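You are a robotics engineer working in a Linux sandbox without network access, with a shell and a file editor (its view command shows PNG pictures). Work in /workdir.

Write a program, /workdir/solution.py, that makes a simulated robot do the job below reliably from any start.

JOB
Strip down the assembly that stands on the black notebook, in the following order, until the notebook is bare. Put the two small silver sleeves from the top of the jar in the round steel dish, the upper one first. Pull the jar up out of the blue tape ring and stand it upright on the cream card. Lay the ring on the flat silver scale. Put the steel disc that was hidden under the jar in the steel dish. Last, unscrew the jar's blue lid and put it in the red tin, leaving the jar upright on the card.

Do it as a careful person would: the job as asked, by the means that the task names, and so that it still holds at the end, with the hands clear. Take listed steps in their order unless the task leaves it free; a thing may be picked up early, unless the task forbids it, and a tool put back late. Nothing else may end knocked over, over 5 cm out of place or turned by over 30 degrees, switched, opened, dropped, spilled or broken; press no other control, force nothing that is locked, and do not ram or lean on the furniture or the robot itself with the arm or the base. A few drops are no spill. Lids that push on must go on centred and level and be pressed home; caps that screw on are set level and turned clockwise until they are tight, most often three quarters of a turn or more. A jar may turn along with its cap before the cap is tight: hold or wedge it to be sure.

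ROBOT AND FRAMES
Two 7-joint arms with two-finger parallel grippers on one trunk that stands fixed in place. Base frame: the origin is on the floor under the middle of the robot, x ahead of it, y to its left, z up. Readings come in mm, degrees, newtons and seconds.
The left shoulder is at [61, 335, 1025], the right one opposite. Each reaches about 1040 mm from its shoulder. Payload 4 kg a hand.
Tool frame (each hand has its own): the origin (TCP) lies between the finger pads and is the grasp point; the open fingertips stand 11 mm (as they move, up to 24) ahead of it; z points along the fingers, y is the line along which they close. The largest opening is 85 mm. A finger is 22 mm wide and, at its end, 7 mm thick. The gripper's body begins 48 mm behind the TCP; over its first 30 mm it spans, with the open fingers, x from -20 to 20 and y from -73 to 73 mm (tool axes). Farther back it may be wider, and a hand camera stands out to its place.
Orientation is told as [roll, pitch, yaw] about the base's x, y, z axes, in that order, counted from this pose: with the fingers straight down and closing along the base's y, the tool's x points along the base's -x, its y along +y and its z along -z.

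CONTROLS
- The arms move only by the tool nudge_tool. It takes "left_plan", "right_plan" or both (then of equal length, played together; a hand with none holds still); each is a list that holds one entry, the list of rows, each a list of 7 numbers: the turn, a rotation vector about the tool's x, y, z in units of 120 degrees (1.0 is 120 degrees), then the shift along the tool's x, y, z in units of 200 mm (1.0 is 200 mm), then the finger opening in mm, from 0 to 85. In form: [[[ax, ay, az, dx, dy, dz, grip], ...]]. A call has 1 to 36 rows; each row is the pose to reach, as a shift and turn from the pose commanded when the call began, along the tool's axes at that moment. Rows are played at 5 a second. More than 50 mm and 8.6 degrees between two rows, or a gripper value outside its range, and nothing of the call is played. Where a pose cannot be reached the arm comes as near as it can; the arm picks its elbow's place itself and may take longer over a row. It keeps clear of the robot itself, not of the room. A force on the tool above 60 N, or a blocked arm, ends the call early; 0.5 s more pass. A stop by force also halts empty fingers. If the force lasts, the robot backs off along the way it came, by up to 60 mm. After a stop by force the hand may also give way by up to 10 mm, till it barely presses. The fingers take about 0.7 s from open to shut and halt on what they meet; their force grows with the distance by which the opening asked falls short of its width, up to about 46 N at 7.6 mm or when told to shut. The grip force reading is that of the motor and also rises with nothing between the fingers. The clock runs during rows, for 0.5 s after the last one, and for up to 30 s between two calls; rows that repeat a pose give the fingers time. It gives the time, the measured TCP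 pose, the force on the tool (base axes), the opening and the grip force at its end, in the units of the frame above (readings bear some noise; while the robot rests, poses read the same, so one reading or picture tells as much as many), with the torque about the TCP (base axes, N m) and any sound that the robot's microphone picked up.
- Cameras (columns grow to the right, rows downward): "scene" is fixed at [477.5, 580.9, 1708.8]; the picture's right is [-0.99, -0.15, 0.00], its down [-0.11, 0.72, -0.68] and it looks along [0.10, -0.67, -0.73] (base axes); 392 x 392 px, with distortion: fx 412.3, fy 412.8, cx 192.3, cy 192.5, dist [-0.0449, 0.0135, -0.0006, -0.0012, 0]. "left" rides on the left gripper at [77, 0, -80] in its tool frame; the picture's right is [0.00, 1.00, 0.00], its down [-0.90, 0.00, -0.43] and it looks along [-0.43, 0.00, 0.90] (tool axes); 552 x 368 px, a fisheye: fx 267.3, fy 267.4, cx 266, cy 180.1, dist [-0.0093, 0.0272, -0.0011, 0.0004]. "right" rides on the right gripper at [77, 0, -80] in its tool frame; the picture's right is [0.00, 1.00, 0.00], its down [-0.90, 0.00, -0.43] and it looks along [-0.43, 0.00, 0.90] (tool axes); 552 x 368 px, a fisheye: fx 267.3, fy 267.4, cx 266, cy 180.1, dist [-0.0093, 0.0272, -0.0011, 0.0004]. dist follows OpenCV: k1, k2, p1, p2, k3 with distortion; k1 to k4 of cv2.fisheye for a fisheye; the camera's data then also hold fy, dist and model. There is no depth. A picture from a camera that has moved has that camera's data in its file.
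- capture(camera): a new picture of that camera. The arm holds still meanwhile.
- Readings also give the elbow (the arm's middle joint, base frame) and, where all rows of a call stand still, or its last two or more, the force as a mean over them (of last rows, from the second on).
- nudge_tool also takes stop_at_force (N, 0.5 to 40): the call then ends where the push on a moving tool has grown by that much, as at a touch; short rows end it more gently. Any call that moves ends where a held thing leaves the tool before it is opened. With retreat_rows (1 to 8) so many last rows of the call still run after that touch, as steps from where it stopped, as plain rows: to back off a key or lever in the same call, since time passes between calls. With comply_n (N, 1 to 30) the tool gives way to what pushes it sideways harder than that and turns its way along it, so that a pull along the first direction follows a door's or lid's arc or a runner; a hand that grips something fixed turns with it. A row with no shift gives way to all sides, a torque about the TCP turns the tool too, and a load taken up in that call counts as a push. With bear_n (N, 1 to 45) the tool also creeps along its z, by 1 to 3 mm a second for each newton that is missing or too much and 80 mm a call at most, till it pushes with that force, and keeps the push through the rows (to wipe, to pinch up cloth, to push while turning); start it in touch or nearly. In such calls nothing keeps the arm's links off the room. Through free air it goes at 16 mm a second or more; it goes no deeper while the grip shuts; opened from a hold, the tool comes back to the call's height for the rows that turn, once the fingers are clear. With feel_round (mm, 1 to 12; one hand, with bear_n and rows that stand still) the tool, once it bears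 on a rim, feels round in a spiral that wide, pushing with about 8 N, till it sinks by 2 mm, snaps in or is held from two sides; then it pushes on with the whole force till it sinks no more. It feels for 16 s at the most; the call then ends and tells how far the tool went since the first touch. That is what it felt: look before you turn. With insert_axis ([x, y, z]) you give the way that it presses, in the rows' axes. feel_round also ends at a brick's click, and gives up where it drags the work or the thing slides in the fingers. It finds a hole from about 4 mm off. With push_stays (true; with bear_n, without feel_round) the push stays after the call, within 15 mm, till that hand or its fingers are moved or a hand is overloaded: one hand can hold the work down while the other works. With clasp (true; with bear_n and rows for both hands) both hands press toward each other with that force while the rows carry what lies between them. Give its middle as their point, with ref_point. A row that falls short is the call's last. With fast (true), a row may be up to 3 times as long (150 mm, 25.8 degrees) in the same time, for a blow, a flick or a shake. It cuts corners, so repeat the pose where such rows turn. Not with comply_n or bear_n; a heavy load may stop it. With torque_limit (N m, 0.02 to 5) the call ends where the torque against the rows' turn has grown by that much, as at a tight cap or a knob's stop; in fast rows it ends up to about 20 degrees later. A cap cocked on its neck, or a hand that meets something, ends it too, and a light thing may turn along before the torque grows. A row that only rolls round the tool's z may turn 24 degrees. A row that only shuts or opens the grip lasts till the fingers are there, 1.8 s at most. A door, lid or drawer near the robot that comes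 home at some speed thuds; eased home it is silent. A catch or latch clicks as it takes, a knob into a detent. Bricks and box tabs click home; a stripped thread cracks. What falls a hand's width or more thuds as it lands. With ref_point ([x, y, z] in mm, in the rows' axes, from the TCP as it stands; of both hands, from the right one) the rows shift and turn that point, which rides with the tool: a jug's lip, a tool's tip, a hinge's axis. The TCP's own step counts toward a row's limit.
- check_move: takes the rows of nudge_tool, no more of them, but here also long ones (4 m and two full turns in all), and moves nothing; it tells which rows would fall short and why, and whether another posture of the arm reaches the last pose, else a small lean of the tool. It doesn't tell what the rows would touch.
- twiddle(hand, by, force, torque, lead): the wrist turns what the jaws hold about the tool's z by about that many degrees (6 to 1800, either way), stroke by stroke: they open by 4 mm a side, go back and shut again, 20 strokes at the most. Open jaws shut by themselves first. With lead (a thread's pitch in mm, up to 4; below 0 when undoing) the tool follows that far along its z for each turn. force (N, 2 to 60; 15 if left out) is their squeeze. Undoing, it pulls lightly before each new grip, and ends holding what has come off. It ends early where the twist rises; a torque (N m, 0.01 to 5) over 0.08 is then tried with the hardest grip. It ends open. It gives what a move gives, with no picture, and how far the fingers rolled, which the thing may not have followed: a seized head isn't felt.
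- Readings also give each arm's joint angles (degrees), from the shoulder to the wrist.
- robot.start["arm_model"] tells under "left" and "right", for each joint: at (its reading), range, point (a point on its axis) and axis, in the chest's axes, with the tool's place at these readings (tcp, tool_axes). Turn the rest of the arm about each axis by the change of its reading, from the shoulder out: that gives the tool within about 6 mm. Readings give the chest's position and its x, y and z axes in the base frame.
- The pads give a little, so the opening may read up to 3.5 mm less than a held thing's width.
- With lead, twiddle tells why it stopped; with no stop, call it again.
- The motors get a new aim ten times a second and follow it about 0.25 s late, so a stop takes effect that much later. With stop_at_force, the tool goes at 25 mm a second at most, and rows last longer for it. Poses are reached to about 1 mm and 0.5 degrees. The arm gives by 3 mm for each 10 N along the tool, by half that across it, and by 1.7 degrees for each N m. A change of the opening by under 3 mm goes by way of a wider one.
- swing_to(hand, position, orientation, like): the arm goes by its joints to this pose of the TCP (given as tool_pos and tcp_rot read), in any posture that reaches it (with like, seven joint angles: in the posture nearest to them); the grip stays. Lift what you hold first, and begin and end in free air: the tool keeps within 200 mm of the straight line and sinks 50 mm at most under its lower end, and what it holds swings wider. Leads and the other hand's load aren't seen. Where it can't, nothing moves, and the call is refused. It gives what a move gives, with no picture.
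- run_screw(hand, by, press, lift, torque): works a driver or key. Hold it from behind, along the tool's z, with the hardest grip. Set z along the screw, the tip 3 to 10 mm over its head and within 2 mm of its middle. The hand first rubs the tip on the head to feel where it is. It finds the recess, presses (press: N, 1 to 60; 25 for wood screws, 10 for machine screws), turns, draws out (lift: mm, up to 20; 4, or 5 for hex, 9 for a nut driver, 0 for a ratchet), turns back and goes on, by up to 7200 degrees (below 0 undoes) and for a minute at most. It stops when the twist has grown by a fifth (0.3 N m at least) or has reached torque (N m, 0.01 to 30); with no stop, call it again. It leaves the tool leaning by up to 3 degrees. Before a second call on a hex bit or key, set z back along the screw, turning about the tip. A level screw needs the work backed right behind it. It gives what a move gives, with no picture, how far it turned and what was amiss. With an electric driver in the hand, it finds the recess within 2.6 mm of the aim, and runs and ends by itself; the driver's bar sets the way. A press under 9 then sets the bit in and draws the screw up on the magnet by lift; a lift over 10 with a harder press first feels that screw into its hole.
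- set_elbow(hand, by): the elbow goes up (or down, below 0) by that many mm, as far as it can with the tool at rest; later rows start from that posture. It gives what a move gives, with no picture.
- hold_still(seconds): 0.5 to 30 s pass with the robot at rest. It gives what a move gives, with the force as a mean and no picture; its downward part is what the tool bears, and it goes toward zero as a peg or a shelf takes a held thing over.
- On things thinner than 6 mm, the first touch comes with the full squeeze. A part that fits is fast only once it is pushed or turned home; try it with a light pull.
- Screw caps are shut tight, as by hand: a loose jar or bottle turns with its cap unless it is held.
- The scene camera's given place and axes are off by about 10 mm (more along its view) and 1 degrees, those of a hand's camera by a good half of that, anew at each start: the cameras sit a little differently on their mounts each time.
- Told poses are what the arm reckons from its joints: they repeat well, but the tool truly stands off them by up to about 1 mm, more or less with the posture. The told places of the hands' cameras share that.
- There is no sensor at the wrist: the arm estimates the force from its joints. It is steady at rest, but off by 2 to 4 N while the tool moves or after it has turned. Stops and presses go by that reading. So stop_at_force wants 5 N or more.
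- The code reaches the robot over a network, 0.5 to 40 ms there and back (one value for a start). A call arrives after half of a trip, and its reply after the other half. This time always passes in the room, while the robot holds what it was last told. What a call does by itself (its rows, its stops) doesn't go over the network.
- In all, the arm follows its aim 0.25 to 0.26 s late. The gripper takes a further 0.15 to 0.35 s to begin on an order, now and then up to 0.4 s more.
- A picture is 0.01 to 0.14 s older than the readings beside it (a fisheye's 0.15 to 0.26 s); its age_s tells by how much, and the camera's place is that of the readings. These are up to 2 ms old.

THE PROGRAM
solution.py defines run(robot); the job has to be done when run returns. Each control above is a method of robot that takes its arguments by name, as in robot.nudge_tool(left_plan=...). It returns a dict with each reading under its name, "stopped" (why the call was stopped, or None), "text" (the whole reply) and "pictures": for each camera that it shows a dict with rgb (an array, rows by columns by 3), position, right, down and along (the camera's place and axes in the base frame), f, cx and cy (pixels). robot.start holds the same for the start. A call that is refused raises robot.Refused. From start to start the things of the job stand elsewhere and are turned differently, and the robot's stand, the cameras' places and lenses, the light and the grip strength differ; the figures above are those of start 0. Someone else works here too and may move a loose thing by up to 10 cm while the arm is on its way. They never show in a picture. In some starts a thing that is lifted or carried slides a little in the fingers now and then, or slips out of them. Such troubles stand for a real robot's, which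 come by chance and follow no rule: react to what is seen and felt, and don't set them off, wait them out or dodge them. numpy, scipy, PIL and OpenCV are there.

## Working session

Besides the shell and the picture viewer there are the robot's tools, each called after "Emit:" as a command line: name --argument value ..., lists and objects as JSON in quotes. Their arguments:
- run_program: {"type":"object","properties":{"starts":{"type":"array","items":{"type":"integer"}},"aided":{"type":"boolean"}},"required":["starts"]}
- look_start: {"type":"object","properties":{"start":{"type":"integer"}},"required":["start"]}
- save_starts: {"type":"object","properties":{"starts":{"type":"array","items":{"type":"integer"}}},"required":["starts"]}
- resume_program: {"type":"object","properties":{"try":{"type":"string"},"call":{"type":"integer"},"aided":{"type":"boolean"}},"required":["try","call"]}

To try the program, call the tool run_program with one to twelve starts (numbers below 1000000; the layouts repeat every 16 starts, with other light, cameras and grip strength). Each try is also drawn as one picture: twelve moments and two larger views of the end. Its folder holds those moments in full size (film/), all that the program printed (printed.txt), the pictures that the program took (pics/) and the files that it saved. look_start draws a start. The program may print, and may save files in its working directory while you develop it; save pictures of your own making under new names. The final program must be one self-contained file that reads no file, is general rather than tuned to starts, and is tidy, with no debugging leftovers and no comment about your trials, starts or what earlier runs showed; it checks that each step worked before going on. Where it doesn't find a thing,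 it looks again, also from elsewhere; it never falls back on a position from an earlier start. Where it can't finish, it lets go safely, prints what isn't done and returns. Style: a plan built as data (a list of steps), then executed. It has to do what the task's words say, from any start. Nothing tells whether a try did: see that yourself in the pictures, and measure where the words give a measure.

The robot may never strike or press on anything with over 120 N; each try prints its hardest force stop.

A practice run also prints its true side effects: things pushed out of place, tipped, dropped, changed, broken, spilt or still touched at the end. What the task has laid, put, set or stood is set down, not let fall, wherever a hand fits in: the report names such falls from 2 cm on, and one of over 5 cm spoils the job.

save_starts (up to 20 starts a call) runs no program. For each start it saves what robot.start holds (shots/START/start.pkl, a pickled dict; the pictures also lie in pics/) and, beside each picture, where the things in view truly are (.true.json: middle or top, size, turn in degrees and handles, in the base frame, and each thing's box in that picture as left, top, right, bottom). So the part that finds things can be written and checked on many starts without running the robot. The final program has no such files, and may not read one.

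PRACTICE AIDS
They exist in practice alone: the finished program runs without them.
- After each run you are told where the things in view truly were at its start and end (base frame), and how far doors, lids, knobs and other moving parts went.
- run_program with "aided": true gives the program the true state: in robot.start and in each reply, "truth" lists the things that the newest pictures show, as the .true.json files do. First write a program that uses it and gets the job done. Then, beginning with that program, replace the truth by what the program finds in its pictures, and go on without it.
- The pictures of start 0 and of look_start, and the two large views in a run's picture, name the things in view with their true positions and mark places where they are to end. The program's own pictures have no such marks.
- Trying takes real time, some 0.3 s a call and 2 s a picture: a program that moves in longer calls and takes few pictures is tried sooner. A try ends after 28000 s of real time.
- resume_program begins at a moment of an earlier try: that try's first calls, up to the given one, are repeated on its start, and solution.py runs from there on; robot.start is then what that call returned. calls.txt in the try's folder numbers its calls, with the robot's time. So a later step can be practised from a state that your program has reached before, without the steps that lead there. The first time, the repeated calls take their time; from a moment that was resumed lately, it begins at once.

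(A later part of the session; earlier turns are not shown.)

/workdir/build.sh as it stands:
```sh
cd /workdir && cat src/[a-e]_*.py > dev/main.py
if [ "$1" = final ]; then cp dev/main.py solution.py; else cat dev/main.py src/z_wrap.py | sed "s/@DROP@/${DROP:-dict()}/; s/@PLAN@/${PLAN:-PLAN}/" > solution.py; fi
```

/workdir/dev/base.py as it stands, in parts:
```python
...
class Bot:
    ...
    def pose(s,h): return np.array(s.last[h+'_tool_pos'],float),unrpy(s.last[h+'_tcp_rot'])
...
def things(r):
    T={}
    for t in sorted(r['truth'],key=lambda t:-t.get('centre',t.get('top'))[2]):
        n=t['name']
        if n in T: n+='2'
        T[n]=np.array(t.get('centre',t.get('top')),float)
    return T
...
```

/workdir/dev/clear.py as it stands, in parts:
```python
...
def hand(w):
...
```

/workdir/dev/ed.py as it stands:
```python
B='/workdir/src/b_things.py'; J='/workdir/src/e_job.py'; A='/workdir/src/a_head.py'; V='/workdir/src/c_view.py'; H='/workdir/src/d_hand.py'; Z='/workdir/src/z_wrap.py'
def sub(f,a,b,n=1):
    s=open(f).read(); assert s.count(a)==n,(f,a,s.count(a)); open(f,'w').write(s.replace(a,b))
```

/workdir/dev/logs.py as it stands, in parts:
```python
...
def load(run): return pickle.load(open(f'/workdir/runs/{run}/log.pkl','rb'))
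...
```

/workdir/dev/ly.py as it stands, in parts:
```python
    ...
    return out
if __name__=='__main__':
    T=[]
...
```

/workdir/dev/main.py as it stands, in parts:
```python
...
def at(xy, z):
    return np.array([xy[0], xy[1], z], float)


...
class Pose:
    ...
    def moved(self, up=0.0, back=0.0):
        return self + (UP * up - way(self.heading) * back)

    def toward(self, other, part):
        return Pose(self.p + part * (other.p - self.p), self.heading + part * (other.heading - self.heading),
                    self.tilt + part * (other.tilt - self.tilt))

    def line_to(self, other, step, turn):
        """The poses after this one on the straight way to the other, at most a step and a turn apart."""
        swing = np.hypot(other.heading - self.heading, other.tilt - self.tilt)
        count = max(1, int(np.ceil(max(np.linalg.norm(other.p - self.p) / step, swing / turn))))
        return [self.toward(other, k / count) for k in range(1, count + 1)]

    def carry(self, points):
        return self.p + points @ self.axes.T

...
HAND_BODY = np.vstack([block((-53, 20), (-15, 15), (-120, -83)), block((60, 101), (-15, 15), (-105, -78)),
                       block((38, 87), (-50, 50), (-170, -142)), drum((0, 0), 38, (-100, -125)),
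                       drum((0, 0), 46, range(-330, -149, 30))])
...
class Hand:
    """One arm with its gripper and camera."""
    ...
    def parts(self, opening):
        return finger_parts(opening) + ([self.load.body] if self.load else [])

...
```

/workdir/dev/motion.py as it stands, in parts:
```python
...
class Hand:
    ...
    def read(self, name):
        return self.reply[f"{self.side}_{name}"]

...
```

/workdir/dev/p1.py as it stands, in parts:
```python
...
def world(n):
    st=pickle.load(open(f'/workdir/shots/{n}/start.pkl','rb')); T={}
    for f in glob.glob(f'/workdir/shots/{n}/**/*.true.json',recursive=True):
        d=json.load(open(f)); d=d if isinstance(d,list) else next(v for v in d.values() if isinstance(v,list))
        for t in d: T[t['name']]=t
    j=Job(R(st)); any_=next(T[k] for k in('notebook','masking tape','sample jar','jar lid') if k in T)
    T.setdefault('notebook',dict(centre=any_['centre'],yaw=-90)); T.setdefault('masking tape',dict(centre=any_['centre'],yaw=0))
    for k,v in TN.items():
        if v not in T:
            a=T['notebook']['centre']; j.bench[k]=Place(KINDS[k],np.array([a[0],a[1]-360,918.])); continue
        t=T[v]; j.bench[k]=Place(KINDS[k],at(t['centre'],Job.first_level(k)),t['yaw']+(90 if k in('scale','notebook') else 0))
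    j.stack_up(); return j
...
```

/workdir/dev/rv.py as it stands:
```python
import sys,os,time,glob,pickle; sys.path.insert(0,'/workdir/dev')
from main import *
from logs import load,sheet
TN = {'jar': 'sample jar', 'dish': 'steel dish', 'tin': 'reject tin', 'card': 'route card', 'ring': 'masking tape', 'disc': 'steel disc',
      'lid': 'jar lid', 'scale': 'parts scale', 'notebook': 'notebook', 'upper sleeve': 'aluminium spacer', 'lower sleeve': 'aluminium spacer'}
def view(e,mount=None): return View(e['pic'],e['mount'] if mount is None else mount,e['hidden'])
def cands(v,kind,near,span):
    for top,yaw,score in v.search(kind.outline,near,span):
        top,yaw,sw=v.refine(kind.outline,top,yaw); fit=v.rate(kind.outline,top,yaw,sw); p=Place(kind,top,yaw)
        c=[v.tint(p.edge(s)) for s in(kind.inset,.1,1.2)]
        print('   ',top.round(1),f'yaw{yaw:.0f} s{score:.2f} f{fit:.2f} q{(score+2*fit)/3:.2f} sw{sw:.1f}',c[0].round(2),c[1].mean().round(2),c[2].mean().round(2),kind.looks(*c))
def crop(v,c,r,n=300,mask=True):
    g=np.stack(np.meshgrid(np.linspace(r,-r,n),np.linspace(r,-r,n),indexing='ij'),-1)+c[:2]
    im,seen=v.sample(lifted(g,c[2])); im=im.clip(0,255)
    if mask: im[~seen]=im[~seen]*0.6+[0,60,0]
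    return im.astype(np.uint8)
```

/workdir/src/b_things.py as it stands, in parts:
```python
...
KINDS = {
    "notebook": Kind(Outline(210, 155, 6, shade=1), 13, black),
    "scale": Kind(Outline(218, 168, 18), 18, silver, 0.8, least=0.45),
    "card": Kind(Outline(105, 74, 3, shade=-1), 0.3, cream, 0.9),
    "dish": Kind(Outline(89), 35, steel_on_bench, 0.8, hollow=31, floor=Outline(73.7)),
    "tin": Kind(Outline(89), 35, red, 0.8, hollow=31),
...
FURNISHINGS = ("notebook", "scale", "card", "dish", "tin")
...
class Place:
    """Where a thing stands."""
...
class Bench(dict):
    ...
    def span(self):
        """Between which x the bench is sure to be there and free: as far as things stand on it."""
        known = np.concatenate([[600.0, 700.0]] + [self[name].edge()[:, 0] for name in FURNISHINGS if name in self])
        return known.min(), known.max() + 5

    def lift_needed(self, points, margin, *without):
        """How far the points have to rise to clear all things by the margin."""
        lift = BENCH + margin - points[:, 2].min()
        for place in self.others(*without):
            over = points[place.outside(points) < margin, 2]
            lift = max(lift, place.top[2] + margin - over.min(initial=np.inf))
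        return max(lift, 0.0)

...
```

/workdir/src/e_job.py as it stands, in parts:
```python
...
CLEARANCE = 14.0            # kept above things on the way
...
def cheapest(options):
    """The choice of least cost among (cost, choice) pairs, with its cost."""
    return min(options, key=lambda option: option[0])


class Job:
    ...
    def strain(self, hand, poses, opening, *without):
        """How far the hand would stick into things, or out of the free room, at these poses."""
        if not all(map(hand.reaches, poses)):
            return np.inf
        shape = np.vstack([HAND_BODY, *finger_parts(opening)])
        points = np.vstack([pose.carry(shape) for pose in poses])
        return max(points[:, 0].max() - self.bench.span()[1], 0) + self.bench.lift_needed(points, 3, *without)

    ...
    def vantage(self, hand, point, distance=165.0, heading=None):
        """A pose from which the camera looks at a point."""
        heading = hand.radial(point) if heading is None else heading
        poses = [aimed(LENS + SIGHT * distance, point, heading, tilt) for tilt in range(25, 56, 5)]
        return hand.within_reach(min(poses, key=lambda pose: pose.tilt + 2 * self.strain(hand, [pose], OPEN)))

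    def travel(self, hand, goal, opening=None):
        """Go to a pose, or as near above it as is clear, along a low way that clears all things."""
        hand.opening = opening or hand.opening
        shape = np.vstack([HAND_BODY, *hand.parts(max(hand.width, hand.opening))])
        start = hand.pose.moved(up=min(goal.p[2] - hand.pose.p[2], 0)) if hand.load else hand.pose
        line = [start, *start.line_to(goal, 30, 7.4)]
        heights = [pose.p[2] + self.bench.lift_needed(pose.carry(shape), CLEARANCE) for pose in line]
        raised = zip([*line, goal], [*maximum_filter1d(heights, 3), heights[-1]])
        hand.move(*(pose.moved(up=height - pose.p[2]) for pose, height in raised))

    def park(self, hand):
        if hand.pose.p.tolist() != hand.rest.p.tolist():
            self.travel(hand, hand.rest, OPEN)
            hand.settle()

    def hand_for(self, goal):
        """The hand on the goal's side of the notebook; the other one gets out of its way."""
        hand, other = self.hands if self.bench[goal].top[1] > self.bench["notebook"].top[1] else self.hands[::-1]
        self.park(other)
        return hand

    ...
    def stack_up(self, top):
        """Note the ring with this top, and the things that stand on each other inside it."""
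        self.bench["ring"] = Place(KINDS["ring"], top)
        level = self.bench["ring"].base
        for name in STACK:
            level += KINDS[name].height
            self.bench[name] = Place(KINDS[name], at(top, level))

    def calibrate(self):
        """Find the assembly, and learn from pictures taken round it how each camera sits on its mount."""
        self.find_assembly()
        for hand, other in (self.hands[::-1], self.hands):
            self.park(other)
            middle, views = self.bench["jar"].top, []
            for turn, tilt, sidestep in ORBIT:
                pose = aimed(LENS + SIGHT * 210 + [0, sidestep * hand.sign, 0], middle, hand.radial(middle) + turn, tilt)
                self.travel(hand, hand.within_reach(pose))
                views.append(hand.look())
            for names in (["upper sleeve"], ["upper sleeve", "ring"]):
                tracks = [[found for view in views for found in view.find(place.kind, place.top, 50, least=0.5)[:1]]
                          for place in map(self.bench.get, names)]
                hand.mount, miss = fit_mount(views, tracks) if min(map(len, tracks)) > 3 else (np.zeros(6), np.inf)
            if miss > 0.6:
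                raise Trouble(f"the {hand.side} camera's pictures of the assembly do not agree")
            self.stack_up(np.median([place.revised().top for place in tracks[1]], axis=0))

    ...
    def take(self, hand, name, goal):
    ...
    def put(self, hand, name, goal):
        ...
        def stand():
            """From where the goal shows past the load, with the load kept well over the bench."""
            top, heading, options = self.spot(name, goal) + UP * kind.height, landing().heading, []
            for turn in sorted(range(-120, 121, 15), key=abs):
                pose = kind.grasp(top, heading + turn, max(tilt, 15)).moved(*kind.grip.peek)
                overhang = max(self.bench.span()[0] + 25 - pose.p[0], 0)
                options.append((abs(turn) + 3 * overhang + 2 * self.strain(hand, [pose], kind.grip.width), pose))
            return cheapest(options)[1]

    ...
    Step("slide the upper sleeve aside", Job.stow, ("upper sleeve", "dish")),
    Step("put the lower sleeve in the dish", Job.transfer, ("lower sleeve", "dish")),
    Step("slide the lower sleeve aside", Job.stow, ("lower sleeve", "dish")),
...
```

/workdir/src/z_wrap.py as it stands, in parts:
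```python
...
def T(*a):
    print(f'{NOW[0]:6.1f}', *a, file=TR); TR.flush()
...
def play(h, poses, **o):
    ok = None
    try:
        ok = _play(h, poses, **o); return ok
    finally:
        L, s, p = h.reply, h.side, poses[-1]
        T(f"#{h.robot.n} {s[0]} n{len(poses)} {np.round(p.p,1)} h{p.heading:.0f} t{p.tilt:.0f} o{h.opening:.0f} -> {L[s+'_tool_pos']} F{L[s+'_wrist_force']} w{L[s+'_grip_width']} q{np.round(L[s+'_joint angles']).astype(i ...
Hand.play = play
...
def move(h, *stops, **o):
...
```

Emit:
run_program --starts '[113,114,115,116,117,118]' --aided true

```text
start 113: the program ran to its end; ended at 367 s after 206 calls; force stops 0; side effects: tape was dropped, not set down; masking tape was let fall 7 cm into its place; picture: runs/021_start113/film.png
truly, at the start (base frame, mm): aluminium spacer middle [627.0, 100.0, 1046.0], turned -90.0 degrees; steel dish middle [765.0, 391.0, 918.0], turned -66.0 degrees; aluminium spacer middle [627.0, 100.0, 1026.0], turned -90.0 degrees; sample jar middle [627.0, 100.0, 969.0], turned -90.0 degrees; route card middle [612.0, -61.0, 900.0], turned 180.0 degrees; masking tape middle [627.0, 100.0, 925.0], turned -90.0 degrees; parts scale pan top [645.0, -260.0, 918.0], turned -90.0 degrees; steel disc middle [627.0, 100.0, 919.0], turned -90.0 degrees; reject tin middle [808.0, -138.0, 918.0], turned 7.0 degrees; jar lid middle [627.0, 100.0, 1009.0], turned -90.0 degrees; notebook middle [627.0, 100.0, 906.0], turned -90.0 degrees; parts scale tare button middle [541.0, -315.0, 919.0], slid to -0.0 (shut 0.0, open 2.0); parts scale middle [627.0, -260.0, 909.0], turned -90.0 degrees
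truly, at the end (base frame, mm): aluminium spacer middle [742.0, 409.0, 914.0], turned -70.0 degrees; steel dish middle [761.0, 392.0, 918.0], turned -66.0 degrees; aluminium spacer middle [736.0, 385.0, 914.0], turned -110.0 degrees; sample jar middle [628.0, -9.0, 944.0], turned -79.0 degrees; route card middle [616.0, -48.0, 900.0], turned -178.0 degrees; masking tape middle [611.0, -121.0, 922.0], turned -132.0 degrees; parts scale pan top [645.0, -260.0, 918.0], turned -90.0 degrees; steel disc middle [627.0, 100.0, 919.0], turned -90.0 degrees; reject tin middle [808.0, -138.0, 918.0], turned 7.0 degrees; parts scale tare button middle [541.0, -315.0, 919.0], slid to -0.0 (shut 0.0, open 2.0); parts scale middle [627.0, -260.0, 909.0], turned -90.0 degrees; orange switch cable middle [913.0, -504.0, 1069.0]; vee block middle [747.0, 600.0, 914.0], turned -90.0 degrees; notebook middle [627.0, 100.0, 906.0], turned -90.0 degrees; sample stand middle [857.0, 600.0, 912.0], turned -90.0 degrees; aluminium tag middle [732.0, 700.0, 901.0], turned -93.0 degrees
truly, parts that move: parts scale tare button slides from 0 (shut) to 2 (open) mm: -0 at the start, -0 to -0 on the way, -0 at the end; start button slides from 0 (shut) to 4 (open) mm: -0 at the start, -0 to -0 on the way, -0 at the end
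While trying to lay the ring on the scale: the ring slipped out of the fingers
While trying to lay the ring on the scale: cannot find the ring
While trying to lay the ring on the scale: cannot find the ring
While trying to lay the ring on the scale: cannot find the ring
While trying to lay the ring on the scale: cannot find the ring
While trying to lay the ring on the scale: cannot find the ring
While trying to lay the ring on the scale: cannot find the ring
Not done: lay the ring on the scale; put the disc in the dish; unscrew the lid; put the lid in the tin; leave the jar upright on the card

start 114: the program ran to its end; ended at 398 s after 236 calls; force stops 0; side effects: tape was dropped, not set down; masking tape was let fall 8 cm into its place; picture: runs/021_start114/film.png
truly, at the start (base frame, mm): aluminium spacer middle [663.0, 150.0, 1046.0], turned -90.0 degrees; steel dish middle [679.0, 536.0, 918.0], turned -26.0 degrees; aluminium spacer middle [663.0, 150.0, 1026.0], turned -90.0 degrees; sample jar middle [663.0, 150.0, 969.0], turned -90.0 degrees; route card middle [603.0, 8.0, 900.0], turned -177.0 degrees; masking tape middle [663.0, 150.0, 925.0], turned -90.0 degrees; parts scale pan top [681.0, -210.0, 918.0], turned -90.0 degrees; steel disc middle [663.0, 150.0, 919.0], turned -90.0 degrees; reject tin middle [839.0, -123.0, 918.0], turned 81.0 degrees; parts scale tare button middle [577.0, -265.0, 919.0], slid to -0.0 (shut 0.0, open 2.0); jar lid middle [663.0, 150.0, 1009.0], turned -90.0 degrees; parts scale middle [663.0, -210.0, 909.0], turned -90.0 degrees; notebook middle [663.0, 150.0, 906.0], turned -90.0 degrees
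truly, at the end (base frame, mm): aluminium spacer middle [658.0, 515.0, 914.0], turned -54.0 degrees; steel dish middle [676.0, 535.0, 918.0], turned -26.0 degrees; aluminium spacer middle [650.0, 538.0, 914.0], turned -20.0 degrees; sample jar middle [567.0, -48.0, 944.0], turned -93.0 degrees; route card middle [587.0, -16.0, 900.0], turned -176.0 degrees; masking tape middle [641.0, 47.0, 921.0], turned -104.0 degrees; parts scale pan top [681.0, -210.0, 918.0], turned -90.0 degrees; steel disc middle [663.0, 149.0, 919.0], turned -90.0 degrees; reject tin middle [839.0, -123.0, 918.0], turned 81.0 degrees; parts scale tare button middle [577.0, -265.0, 919.0], slid to -0.0 (shut 0.0, open 2.0); parts scale middle [663.0, -210.0, 909.0], turned -90.0 degrees; notebook middle [663.0, 150.0, 906.0], turned -90.0 degrees; orange switch cable middle [963.0, -454.0, 1069.0]; jar lid middle [567.0, -48.0, 984.0], turned -93.0 degrees; vee block middle [783.0, 650.0, 914.0], turned -90.0 degrees; start button middle [845.0, -662.0, 962.0], slid to -0.0 (shut 0.0, open 4.0)
truly, parts that move: parts scale tare button slides from 0 (shut) to 2 (open) mm: -0 at the start, -0 to -0 on the way, -0 at the end; focus button slides from 0 (shut) to 4 (open) mm: -0 at the start, -0 to -0 on the way, -0 at the end; start button slides from 0 (shut) to 4 (open) mm: -0 at the start, -0 to -0 on the way, -0 at the end
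While trying to lay the ring on the scale: the ring slipped out of the fingers
While trying to lay the ring on the scale: cannot find the ring
While trying to lay the ring on the scale: cannot find the ring
While trying to lay the ring on the scale: cannot find the ring
While trying to lay the ring on the scale: cannot find the ring
While trying to lay the ring on the scale: cannot find the ring
While trying to lay the ring on the scale: cannot find the ring
Not done: lay the ring on the scale; put the disc in the dish; unscrew the lid; put the lid in the tin; leave the jar upright on the card

start 115: the program ran to its end; ended at 379 s after 219 calls; force stops 0; side effects: tape was dropped, not set down; masking tape was let fall 10 cm into its place; picture: runs/021_start115/film.png
truly, at the start (base frame, mm): aluminium spacer middle [670.0, 11.0, 1046.0], turned -90.0 degrees; steel dish middle [779.0, 303.0, 918.0], turned -29.0 degrees; aluminium spacer middle [670.0, 11.0, 1026.0], turned -90.0 degrees; sample jar middle [670.0, 11.0, 969.0], turned -90.0 degrees; route card middle [643.0, -136.0, 900.0], turned -11.0 degrees; masking tape middle [670.0, 11.0, 925.0], turned -90.0 degrees; parts scale pan top [688.0, -349.0, 918.0], turned -90.0 degrees; steel disc middle [670.0, 11.0, 919.0], turned -90.0 degrees; reject tin middle [788.0, -153.0, 918.0], turned 121.0 degrees; jar lid middle [670.0, 11.0, 1009.0], turned -90.0 degrees; parts scale tare button middle [584.0, -404.0, 919.0], slid to -0.0 (shut 0.0, open 2.0)
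truly, at the end (base frame, mm): aluminium spacer middle [758.0, 324.0, 914.0], turned -61.0 degrees; steel dish middle [775.0, 304.0, 918.0], turned -30.0 degrees; aluminium spacer middle [750.0, 301.0, 914.0], turned -115.0 degrees; sample jar middle [641.0, -104.0, 944.0], turned -113.0 degrees; route card middle [644.0, -118.0, 900.0], turned -10.0 degrees; masking tape middle [651.0, -201.0, 913.0], turned -118.0 degrees; parts scale pan top [688.0, -349.0, 918.0], turned -90.0 degrees; steel disc middle [670.0, 11.0, 919.0], turned -90.0 degrees; reject tin middle [788.0, -153.0, 918.0], turned 121.0 degrees; parts scale tare button middle [584.0, -404.0, 919.0], slid to -0.0 (shut 0.0, open 2.0); parts scale middle [670.0, -349.0, 909.0], turned -90.0 degrees; vee block middle [790.0, 511.0, 914.0], turned -90.0 degrees; jar lid middle [641.0, -104.0, 984.0], turned -113.0 degrees; orange switch cable middle [913.0, -554.0, 1069.0]; aluminium tag middle [775.0, 611.0, 901.0], turned -93.0 degrees; sample stand middle [900.0, 511.0, 912.0], turned -90.0 degrees
truly, parts that move: parts scale tare button slides from 0 (shut) to 2 (open) mm: -0 at the start, -0 to -0 on the way, -0 at the end
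While trying to lay the ring on the scale: the ring slipped out of the fingers
While trying to lay the ring on the scale: cannot find the ring
While trying to lay the ring on the scale: cannot find the ring
While trying to lay the ring on the scale: cannot find the ring
While trying to lay the ring on the scale: cannot find the ring
While trying to lay the ring on the scale: cannot find the ring
While trying to lay the ring on the scale: cannot find the ring
Not done: lay the ring on the scale; put the disc in the dish; unscrew the lid; put the lid in the tin; leave the jar upright on the card

start 116: the program ran to its end; ended at 361 s after 205 calls; force stops 0; side effects: card was pushed out of place; tape was dropped, not set down; masking tape was let fall 10 cm into its place; picture: runs/021_start116/film.png
truly, at the start (base frame, mm): aluminium spacer middle [569.0, 100.0, 1046.0], turned -90.0 degrees; steel dish middle [637.0, 402.0, 918.0], turned 4.0 degrees; aluminium spacer middle [569.0, 100.0, 1026.0], turned -90.0 degrees; sample jar middle [569.0, 100.0, 969.0], turned -90.0 degrees; route card middle [525.0, -60.0, 900.0], turned -16.0 degrees; masking tape middle [569.0, 100.0, 925.0], turned -90.0 degrees; parts scale pan top [587.0, -260.0, 918.0], turned -90.0 degrees; steel disc middle [569.0, 100.0, 919.0], turned -90.0 degrees; reject tin middle [726.0, -90.0, 918.0], turned -97.0 degrees; jar lid middle [569.0, 100.0, 1009.0], turned -90.0 degrees; parts scale tare button middle [483.0, -315.0, 919.0], slid to -0.0 (shut 0.0, open 2.0); notebook middle [569.0, 100.0, 906.0], turned -90.0 degrees; parts scale middle [569.0, -260.0, 909.0], turned -90.0 degrees
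truly, at the end (base frame, mm): aluminium spacer middle [611.0, 387.0, 914.0], turned -58.0 degrees; steel dish middle [633.0, 401.0, 918.0], turned 4.0 degrees; aluminium spacer middle [609.0, 411.0, 914.0], turned -34.0 degrees; sample jar middle [496.0, -121.0, 944.0], turned -100.0 degrees; route card middle [503.0, -111.0, 900.0], turned -19.0 degrees; masking tape middle [549.0, -3.0, 921.0], turned -101.0 degrees; parts scale pan top [587.0, -260.0, 918.0], turned -90.0 degrees; steel disc middle [569.0, 100.0, 919.0], turned -90.0 degrees; reject tin middle [726.0, -90.0, 918.0], turned -97.0 degrees; parts scale tare button middle [483.0, -315.0, 919.0], slid to -0.0 (shut 0.0, open 2.0); parts scale middle [569.0, -260.0, 909.0], turned -90.0 degrees; orange switch cable middle [863.0, -504.0, 1069.0]; vee block middle [689.0, 600.0, 914.0], turned -90.0 degrees; jar lid middle [496.0, -121.0, 984.0], turned -100.0 degrees; sample stand middle [799.0, 600.0, 912.0], turned -90.0 degrees; notebook middle [569.0, 100.0, 906.0], turned -90.0 degrees
truly, parts that move: parts scale tare button slides from 0 (shut) to 2 (open) mm: -0 at the start, -0 to -0 on the way, -0 at the end; start button slides from 0 (shut) to 4 (open) mm: -0 at the start, -0 to -0 on the way, -0 at the end; laser switch turns from 0 (shut) to 90 (open) degrees: 90 at the start, 90 to 90 on the way, 90 at the end
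While trying to lay the ring on the scale: the ring slipped out of the fingers
While trying to lay the ring on the scale: cannot find the ring
While trying to lay the ring on the scale: cannot find the ring
While trying to lay the ring on the scale: cannot find the ring
While trying to lay the ring on the scale: cannot find the ring
While trying to lay the ring on the scale: cannot find the ring
While trying to lay the ring on the scale: cannot find the ring
Not done: lay the ring on the scale; put the disc in the dish; unscrew the lid; put the lid in the tin; leave the jar upright on the card

start 117: the program ran to its end; ended at 592 s after 339 calls; force stops 0; side effects: none; picture: runs/021_start117/film.png
truly, at the start (base frame, mm): aluminium spacer middle [670.0, 175.0, 1046.0], turned -90.0 degrees; steel dish middle [813.0, 540.0, 918.0], turned 148.0 degrees; aluminium spacer middle [670.0, 175.0, 1026.0], turned -90.0 degrees; sample jar middle [670.0, 175.0, 969.0], turned -90.0 degrees; route card middle [542.0, 4.0, 900.0], turned 108.0 degrees; masking tape middle [670.0, 175.0, 925.0], turned -90.0 degrees; parts scale pan top [688.0, -185.0, 918.0], turned -90.0 degrees; steel disc middle [670.0, 175.0, 919.0], turned -90.0 degrees; reject tin middle [723.0, -5.0, 918.0], turned 5.0 degrees; parts scale tare button middle [584.0, -240.0, 919.0], slid to -0.0 (shut 0.0, open 2.0); jar lid middle [670.0, 175.0, 1009.0], turned -90.0 degrees; parts scale middle [670.0, -185.0, 909.0], turned -90.0 degrees
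truly, at the end (base frame, mm): aluminium spacer middle [792.0, 520.0, 914.0], turned -58.0 degrees; steel dish middle [811.0, 538.0, 918.0], turned 148.0 degrees; aluminium spacer middle [785.0, 543.0, 914.0], turned -30.0 degrees; sample jar middle [540.0, 8.0, 944.0], turned -91.0 degrees; route card middle [542.0, 4.0, 900.0], turned 108.0 degrees; masking tape middle [684.0, -184.0, 930.0], turned -94.0 degrees; parts scale pan top [688.0, -185.0, 918.0], turned -90.0 degrees; steel disc middle [823.0, 541.0, 910.0], turned -58.0 degrees; reject tin middle [725.0, -2.0, 918.0], turned 2.0 degrees; parts scale tare button middle [584.0, -240.0, 919.0], slid to -0.0 (shut 0.0, open 2.0); orange switch cable middle [913.0, -454.0, 1069.0]; parts scale middle [670.0, -185.0, 909.0], turned -90.0 degrees; notebook middle [671.0, 172.0, 906.0], turned -91.0 degrees; start button middle [795.0, -662.0, 962.0], slid to -0.0 (shut 0.0, open 4.0); vee block middle [790.0, 675.0, 914.0], turned -90.0 degrees; focus button middle [795.0, -720.0, 962.0], slid to -0.0 (shut 0.0, open 4.0)
truly, parts that move: parts scale tare button slides from 0 (shut) to 2 (open) mm: -0 at the start, -0 to -0 on the way, -0 at the end; focus button slides from 0 (shut) to 4 (open) mm: -0 at the start, -0 to -0 on the way, -0 at the end; laser switch turns from 0 (shut) to 90 (open) degrees: 90 at the start, 90 to 90 on the way, 90 at the end; start button slides from 0 (shut) to 4 (open) mm: -0 at the start, -0 to -0 on the way, -0 at the end
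While trying to lay the ring on the scale: the ring slipped out of the fingers
While trying to lay the ring on the scale: the ring slipped out of the fingers
While trying to put the disc in the dish: the disc slipped out of the fingers
While trying to put the disc in the dish: the disc slipped out of the fingers
While trying to put the lid in the tin: the lid slipped out of the fingers
While trying to put the lid in the tin: the lid slipped out of the fingers
While trying to put the lid in the tin: cannot find the lid
While trying to put the lid in the tin: cannot find the lid
While trying to put the lid in the tin: cannot find the lid
While trying to put the lid in the tin: cannot find the lid
While trying to put the lid in the tin: cannot find the lid
Not done: put the lid in the tin; leave the jar upright on the card

start 118: the program ran to its end; ended at 590 s after 335 calls; force stops 0; side effects: none; picture: runs/021_start118/film.png
truly, at the start (base frame, mm): aluminium spacer middle [670.0, -2.0, 1046.0], turned -90.0 degrees; steel dish middle [612.0, 338.0, 918.0], turned -79.0 degrees; aluminium spacer middle [670.0, -2.0, 1026.0], turned -90.0 degrees; sample jar middle [670.0, -2.0, 969.0], turned -90.0 degrees; route card middle [624.0, -187.0, 900.0], turned 167.0 degrees; masking tape middle [670.0, -2.0, 925.0], turned -90.0 degrees; parts scale pan top [688.0, -362.0, 918.0], turned -90.0 degrees; steel disc middle [670.0, -2.0, 919.0], turned -90.0 degrees; reject tin middle [793.0, -150.0, 918.0], turned -72.0 degrees; jar lid middle [670.0, -2.0, 1009.0], turned -90.0 degrees; notebook middle [670.0, -2.0, 906.0], turned -90.0 degrees; parts scale tare button middle [584.0, -417.0, 919.0], slid to -0.0 (shut 0.0, open 2.0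)
truly, at the end (base frame, mm): aluminium spacer middle [589.0, 326.0, 914.0], turned -54.0 degrees; steel dish middle [611.0, 338.0, 918.0], turned -78.0 degrees; aluminium spacer middle [588.0, 350.0, 914.0], turned -36.0 degrees; sample jar middle [624.0, -189.0, 944.0], turned -100.0 degrees; route card middle [624.0, -187.0, 900.0], turned 167.0 degrees; masking tape middle [685.0, -360.0, 930.0], turned -128.0 degrees; parts scale pan top [688.0, -362.0, 918.0], turned -90.0 degrees; steel disc middle [624.0, 339.0, 910.0], turned -24.0 degrees; reject tin middle [793.0, -150.0, 918.0], turned -72.0 degrees; parts scale tare button middle [584.0, -417.0, 919.0], slid to -0.0 (shut 0.0, open 2.0); parts scale middle [670.0, -362.0, 909.0], turned -90.0 degrees; vee block middle [790.0, 498.0, 914.0], turned -90.0 degrees; jar lid middle [742.0, -179.0, 927.0], turned 128.0 degrees; orange switch cable middle [913.0, -554.0, 1069.0]; aluminium tag middle [775.0, 598.0, 901.0], turned -93.0 degrees; aluminium tag middle [830.0, 598.0, 901.0], turned -89.0 degrees
truly, parts that move: parts scale tare button slides from 0 (shut) to 2 (open) mm: -0 at the start, -0 to -0 on the way, -0 at the end
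While trying to lay the ring on the scale: the ring slipped out of the fingers
While trying to lay the ring on the scale: the ring slipped out of the fingers
While trying to put the disc in the dish: the disc slipped out of the fingers
While trying to put the disc in the dish: the disc slipped out of the fingers
While trying to put the lid in the tin: the lid slipped out of the fingers
While trying to put the lid in the tin: the lid slipped out of the fingers
While trying to put the lid in the tin: cannot find the lid
While trying to put the lid in the tin: cannot find the lid
While trying to put the lid in the tin: cannot find the lid
While trying to put the lid in the tin: cannot find the lid
While trying to put the lid in the tin: cannot find the lid
Not done: put the lid in the tin; leave the jar upright on the card
```

```bash
cd /workdir && python3 dev/su.py 021_start117 021_start118 | cut -c1-200 | grep -v SHORT | head -5; for s in 117 118; do grep -h "DROP\|UNPROP\|SEEK\|NONE" runs/021_start$s/trace.txt | cut -c1-190 | head -21; done
```

```text
== 021_start117 0.19 [6] 0.14 [6, 6] 0.08 [6] 0.13 [6, 6] | lower 0.2 -0.4 -0.2 1.5 -0.3 | lid q0.92 [1.5 2.4 0. ]
   big upper#23:[-0.7, 2.5, 0.0] upper#27:[-0.6, 2.5, 0.0] disc#40:[-0.2, 1.5, -14.0] lid#49:[1.5, 2.4, 0.0]
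    247.1 DROP ring 13 [ 620. -69. 1000.]
    252.6 TROUBLE Trouble('the ring slipped out of the fingers')
    257.0 SEEK 32 ring 2.7s [([644, -74, 925], 0.88, False), ([644, -74, 925], 0.88, False)] true [([643.0, -76.0, 925.0], 14)]
 247.1 DROP ring 13 [ 620.  -69. 1000.]
 257.0 SEEK 32 ring 2.7s [([644, -74, 925], 0.88, False), ([644, -74, 925], 0.88, False)] true [([643.0, -76.0, 925.0], 14)]
 257.0 UNPROP ring [644. -74. 925.]
 278.0 DROP ring 7 [ 616.  -32. 1007.]
 286.9 SEEK 34 ring 2.6s [([622, -43, 925], 0.93, False), ([622, -43, 925], 0.93, False)] true [([622.0, -44.0, 913.0], 0)]
 329.9 DROP disc 6 [684. 260. 965.]
 339.1 SEEK 39 disc 2.4s [([699, 274, 912], 0.56, False), ([793, 528, 936], 0.52, False), ([805, 544, 916], 0.53, False)] true [([696.0, 271.0, 913.0], 19)]
 352.3 DROP disc 4 [697. 309. 953.]
 360.6 SEEK 41 disc 2.3s [([710, 300, 912], 0.66, False), ([710, 300, 912], 0.66, False), ([798, 547, 916], 0.56, False)] true [([709.0, 297.0, 906.0], 0)]
 470.1 DROP lid 9 [678. -28. 991.]
 480.1 SEEK 48 lid 2.7s [([622, -63, 915], 0.96, False), ([622, -63, 915], 0.96, False), ([622, -70, 915], 0.58, False)] true [([621.0, -63.0, 907.0], 180)]
 494.1 DROP lid 7 [677. -28. 991.]
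 503.5 SEEK 50 lid 2.6s [] true [([673.0, -29.0, 927.0], 121)]
 509.0 SEEK 51 lid 2.9s [] true [([673.0, -29.0, 927.0], 121)]
 514.9 SEEK 52 lid 3.1s [] true []
 521.9 SEEK 53 lid 2.5s [] true [([673.0, -29.0, 927.0], 121)]
 527.3 SEEK 54 lid 2.9s [] true [([673.0, -29.0, 927.0], 121)]
 533.1 SEEK 55 lid 2.7s [] true []
 539.8 SEEK 56 lid 2.5s [] true [([673.0, -29.0, 927.0], 121)]
 545.2 SEEK 57 lid 2.9s [] true [([673.0, -29.0, 927.0], 121)]
 551.0 SEEK 58 lid 2.8s [] true []
 248.4 DROP ring 8 [ 636.  -51. 1035.]
 257.1 SEEK 32 ring 2.6s [([639, -75, 938], 0.84, False), ([639, -75, 938], 0.84, False)] true [([639.0, -75.0, 925.0], 0)]
 269.1 DROP ring 4 [ 611.  -35. 1009.]
 277.2 SEEK 34 ring 3.0s [([620, -69, 938], 0.91, False), ([620, -69, 938], 0.91, False)] true [([620.0, -70.0, 925.0], 0)]
 322.1 DROP disc 6 [641.  84. 966.]
 331.2 SEEK 39 disc 2.5s [([649, 95, 912], 0.53, False)] true [([650.0, 94.0, 913.0], 19)]
 344.7 DROP disc 5 [639. 128. 949.]
 354.3 SEEK 41 disc 2.3s [([648, 121, 912], 0.54, False)] true [([647.0, 120.0, 906.0], 0)]
 469.1 DROP lid 4 [ 632. -199. 1029.]
 478.2 SEEK 48 lid 2.8s [([726, -244, 915], 0.79, False), ([726, -244, 915], 0.79, False)] true [([729.0, -246.0, 907.0], 180)]
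 492.9 DROP lid 9 [ 736. -186.  985.]
 502.1 SEEK 50 lid 2.6s [] true [([742.0, -179.0, 927.0], 121)]
 507.6 SEEK 51 lid 3.0s [] true [([742.0, -179.0, 927.0], 121)]
 513.5 SEEK 52 lid 2.8s [] true [([742.0, -179.0, 927.0], 121)]
 520.2 SEEK 53 lid 2.8s [] true [([742.0, -179.0, 927.0], 121)]
 525.9 SEEK 54 lid 2.9s [] true [([742.0, -179.0, 927.0], 121)]
 531.8 SEEK 55 lid 3.0s [] true [([742.0, -179.0, 927.0], 121)]
 538.7 SEEK 56 lid 2.4s [] true [([742.0, -179.0, 927.0], 121)]
 544.1 SEEK 57 lid 2.8s [] true [([742.0, -179.0, 927.0], 121)]
 549.8 SEEK 58 lid 2.5s [] true [([742.0, -179.0, 927.0], 121)]
 556.3 SEEK 59 lid 2.5s [] true [([742.0, -179.0, 927.0], 121)]
```

```bash
cd /workdir && python3 - <<'E'
import sys; sys.path.insert(0,'dev')
from ed import *
s=open(J).read(); a=s.index('    def travel(self'); b=s.index('    def park(self')
s=s[:a]+'''    def course(self, hand, *stops):
        """The poses of a way through the stops, raised where that is needed to clear all things."""
        shape, line = np.vstack([HAND_BODY, *hand.parts(max(hand.width, hand.opening))]), [stops[0]]
        for stop in stops[1:]:
            line += line[-1].line_to(stop, 30, 7.4)
        heights = [pose.p[2] + self.bench.lift_needed(pose.carry(shape), CLEARANCE) for pose in line]
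        raised = zip([*line, line[-1]], [*maximum_filter1d(heights, 3), heights[-1]])
        return [pose.moved(up=height - pose.p[2]) for pose, height in raised]

    def peril(self, hand, poses):
        """How far a load would hang over the bench's edge at these poses, or the hand be strained."""
        overhang = max(self.bench.span()[0] + 25 - min(pose.p[0] for pose in poses), 0)
        return 3 * overhang + 2 * self.strain(hand, poses, hand.width)

    def travel(self, hand, goal, opening=None):
        """Go to a pose, or as near above it as is clear. A load goes low, and round tall things rather than over them."""
        hand.opening = opening or hand.opening
        if not hand.load:
            return hand.move(*self.course(hand, hand.pose, goal))
        start, options = hand.pose.moved(up=min(goal.p[2] - hand.pose.p[2], 0)), []
        for detour in sorted(range(-120, 151, 30), key=abs):
            poses = self.course(hand, start, *(start.toward(goal, part) + [detour, 0, 0] for part in (0.2, 0.8) if detour), goal)
            options.append((max(pose.p[2] for pose in poses) + abs(detour) / 6 + self.peril(hand, poses), poses))
        hand.move(*cheapest(options)[1])

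'''+s[b:]
open(J,'w').write(s)
sub(J,'''                overhang = max(self.bench.span()[0] + 25 - pose.p[0], 0)
                options.append((abs(turn) + 3 * overhang + 2 * self.strain(hand, [pose], kind.grip.width), pose))
''','''                options.append((abs(turn) + self.peril(hand, [pose]), pose))
''')
E
sh build.sh; ls dev; cat dev/plan*.py 2>/dev/null | head -40
```

```text
aided1.py
base.py
camlib.py
clear.py
e1.py
e2.py
e3.py
e4.py
e5.py
e6.py
ed.py
logs.py
ly.py
main.py
mont.py
motion.py
mv.py
notes.sh
p1.py
rect.py
rs.py
rv.py
show.py
slide.py
sol_014.py
sol_016.py
src_014
src_017
su.py
t1.py
t2.py
t3.py
t4.py
t5.py
t6.py
t7.py
t8.py
tr.sh
v1.py
v2.py
vision.py
```

```bash
cd /workdir && sed -i 's|abs(detour) / 6|abs(detour) / 10|' src/e_job.py && sh build.sh && cat > dev/mock.py <<'E'
import sys,json,glob,pickle,time; sys.path.insert(0,'/workdir/dev')
from rv import *
class R:
    class Refused(Exception): pass
def mk(n):
    r=R(); r.start=pickle.load(open(f'/workdir/shots/{n}/start.pkl','rb')); j=Job(r); T={}
    for f in glob.glob(f'/workdir/shots/{n}/pics/*.true.json'):
        d=json.load(open(f)); d=d if isinstance(d,list) else d.get('things',d)
        for t in d:
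            if 'centre' in t: T[t['name']]=t
    ring=np.array(T['masking tape']['centre'],float)
    j.stack_up(at(ring,938))
    for k in FURNISHINGS:
        t=T.get(TN[k]) or {'centre':ring+[0,-360*(k=='scale'),0],'yaw':-90}
        j.bench[k]=Place(KINDS[k],at(t['centre'],900+KINDS[k].height),t['yaw'])
    return j
if __name__=='__main__':
  for n in range(16):
    j=mk(n); out=[]
    def play(h,poses,**o): h.pose=poses[-1]; h.reply={**h.reply,'stopped':None,h.side+'_grip_width':h.opening or W[0]}; REC.append((h.load and h.load.name,poses)); return True
    Hand.play=play; Hand.settle=lambda h:None; W=[0]; REC=[]
    j.locate=lambda hand,name,stand=None: j.travel(hand,stand() if stand else j.vantage(hand,j.bench[name].top))
    j.lower=lambda hand,pose:(hand.move(pose),0)[1]
    for h in j.hands: h.pose=h.rest
    for name,goal in (('upper sleeve','dish'),('lower sleeve','dish'),('jar','card'),('ring','scale'),('disc','dish')):
        h=j.hand_for(goal); W[0]=KINDS[name].grip.width; j.take(h,name,goal); REC.clear(); t=time.time(); j.put(h,name,goal)
        P=np.array([p.p for p in REC[0][1]]); a,b=P[0],P[-1]; u=(b-a)[:2]/np.linalg.norm((b-a)[:2]); dev=(P[:,:2]-a[:2])@[u[1],-u[0]]
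        out.append(f"{name[:2]} z{P[:,2].max():.0f} d{dev[abs(dev).argmax()]:.0f} x{P[:,0].min():.0f} h{REC[0][1][-1].heading:.0f} {time.time()-t:.1f}s")
    print(n,j.bench['card'].top[:2].round(),' | '.join(out))
E
python3 dev/mock.py
```

```text
0 [ 526. -213.] up z1081 d0 x630 h-12 0.2s | lo z1061 d-0 x630 h0 0.2s | ja z1009 d-0 x526 h90 0.3s | ri z1008 d0 x611 h-5 0.3s | di z989 d-0 x617 h0 0.2s
1 [612. -61.] up z1081 d0 x622 h5 0.2s | lo z1061 d0 x622 h0 0.2s | ja z1009 d0 x572 h56 0.2s | ri z1008 d-120 x572 h-9 0.2s | di z989 d-0 x619 h0 0.2s
2 [603.   8.] up z1081 d-0 x649 h18 0.2s | lo z1061 d-0 x648 h0 0.2s | ja z1008 d-0 x587 h77 0.2s | ri z1008 d-90 x592 h10 0.2s | di z989 d0 x635 h0 0.2s
3 [ 643. -136.] up z1080 d0 x662 h-3 0.2s | lo z1060 d-0 x662 h0 0.2s | ja z1009 d-0 x611 h64 0.2s | ri z1008 d-120 x609 h-3 0.2s | di z990 d-0 x659 h0 0.2s
4 [525. -60.] up z1081 d0 x564 h7 0.2s | lo z1061 d-0 x564 h0 0.2s | ja z1009 d0 x490 h61 0.2s | ri z1008 d-90 x501 h6 0.3s | di z989 d0 x561 h0 0.2s
5 [542.   4.] up z1079 d-0 x660 h15 0.2s | lo z1060 d-0 x660 h0 0.2s | ja z1008 d-0 x529 h80 0.2s | ri z1007 d-0 x597 h12 0.2s | di z990 d0 x659 h0 0.2s
6 [ 624. -187.] up z1081 d-0 x580 h0 0.2s | lo z1061 d0 x581 h0 0.2s | ja z1009 d0 x588 h60 0.2s | ri z1008 d-90 x611 h-4 0.3s | di z989 d-0 x596 h-60 0.3s
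7 [612.  -7.] up z1081 d-0 x646 h5 0.2s | lo z1061 d0 x646 h0 0.2s | ja z1009 d-0 x576 h61 0.2s | ri z1008 d-90 x580 h10 0.2s | di z989 d-0 x643 h0 0.2s
8 [564. -68.] up z1079 d-0 x594 h8 0.2s | lo z1060 d0 x595 h0 0.2s | ja z1009 d-0 x526 h58 0.2s | ri z1008 d-90 x536 h6 0.2s | di z990 d0 x593 h0 0.2s
9 [ 546. -167.] up z1081 d-0 x556 h-12 0.2s | lo z1061 d-0 x556 h0 0.2s | ja z1009 d0 x532 h79 0.3s | ri z1008 d-0 x645 h1 0.2s | di z989 d0 x544 h0 0.2s
10 [578. -71.] up z1081 d0 x595 h12 0.2s | lo z1061 d0 x594 h0 0.2s | ja z1009 d0 x539 h57 0.2s | ri z1008 d-120 x540 h6 0.2s | di z989 d0 x581 h0 0.2s
11 [608. -16.] up z1079 d-0 x662 h-9 0.1s | lo z1060 d-0 x663 h0 0.1s | ja z1008 d0 x571 h60 0.2s | ri z1035 d0 x602 h10 0.2s | di z990 d0 x661 h0 0.1s
12 [764. -55.] up z1081 d0 x583 h7 0.2s | lo z1061 d0 x583 h0 0.2s | ja z1009 d0 x609 h22 0.2s | ri z1008 d-0 x556 h-9 0.2s | di z989 d0 x570 h0 0.2s
13 [492. -90.] up z1079 d0 x647 h-12 0.2s | lo z1060 d-0 x648 h0 0.2s | ja z1009 d0 x473 h75 0.2s | ri z1008 d-0 x593 h1 0.2s | di z990 d0 x646 h0 0.2s
14 [538. -70.] up z1081 d-0 x536 h2 0.2s | lo z1061 d0 x536 h0 0.2s | ja z1009 d0 x518 h74 0.2s | ri z1008 d-60 x541 h6 0.3s | di z989 d0 x523 h0 0.2s
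15 [584. -66.] up z1081 d-0 x591 h-6 0.2s | lo z1061 d-0 x591 h0 0.2s | ja z1009 d-0 x545 h57 0.2s | ri z1008 d-120 x551 h-9 0.3s | di z989 d0 x578 h0 0.2s
```

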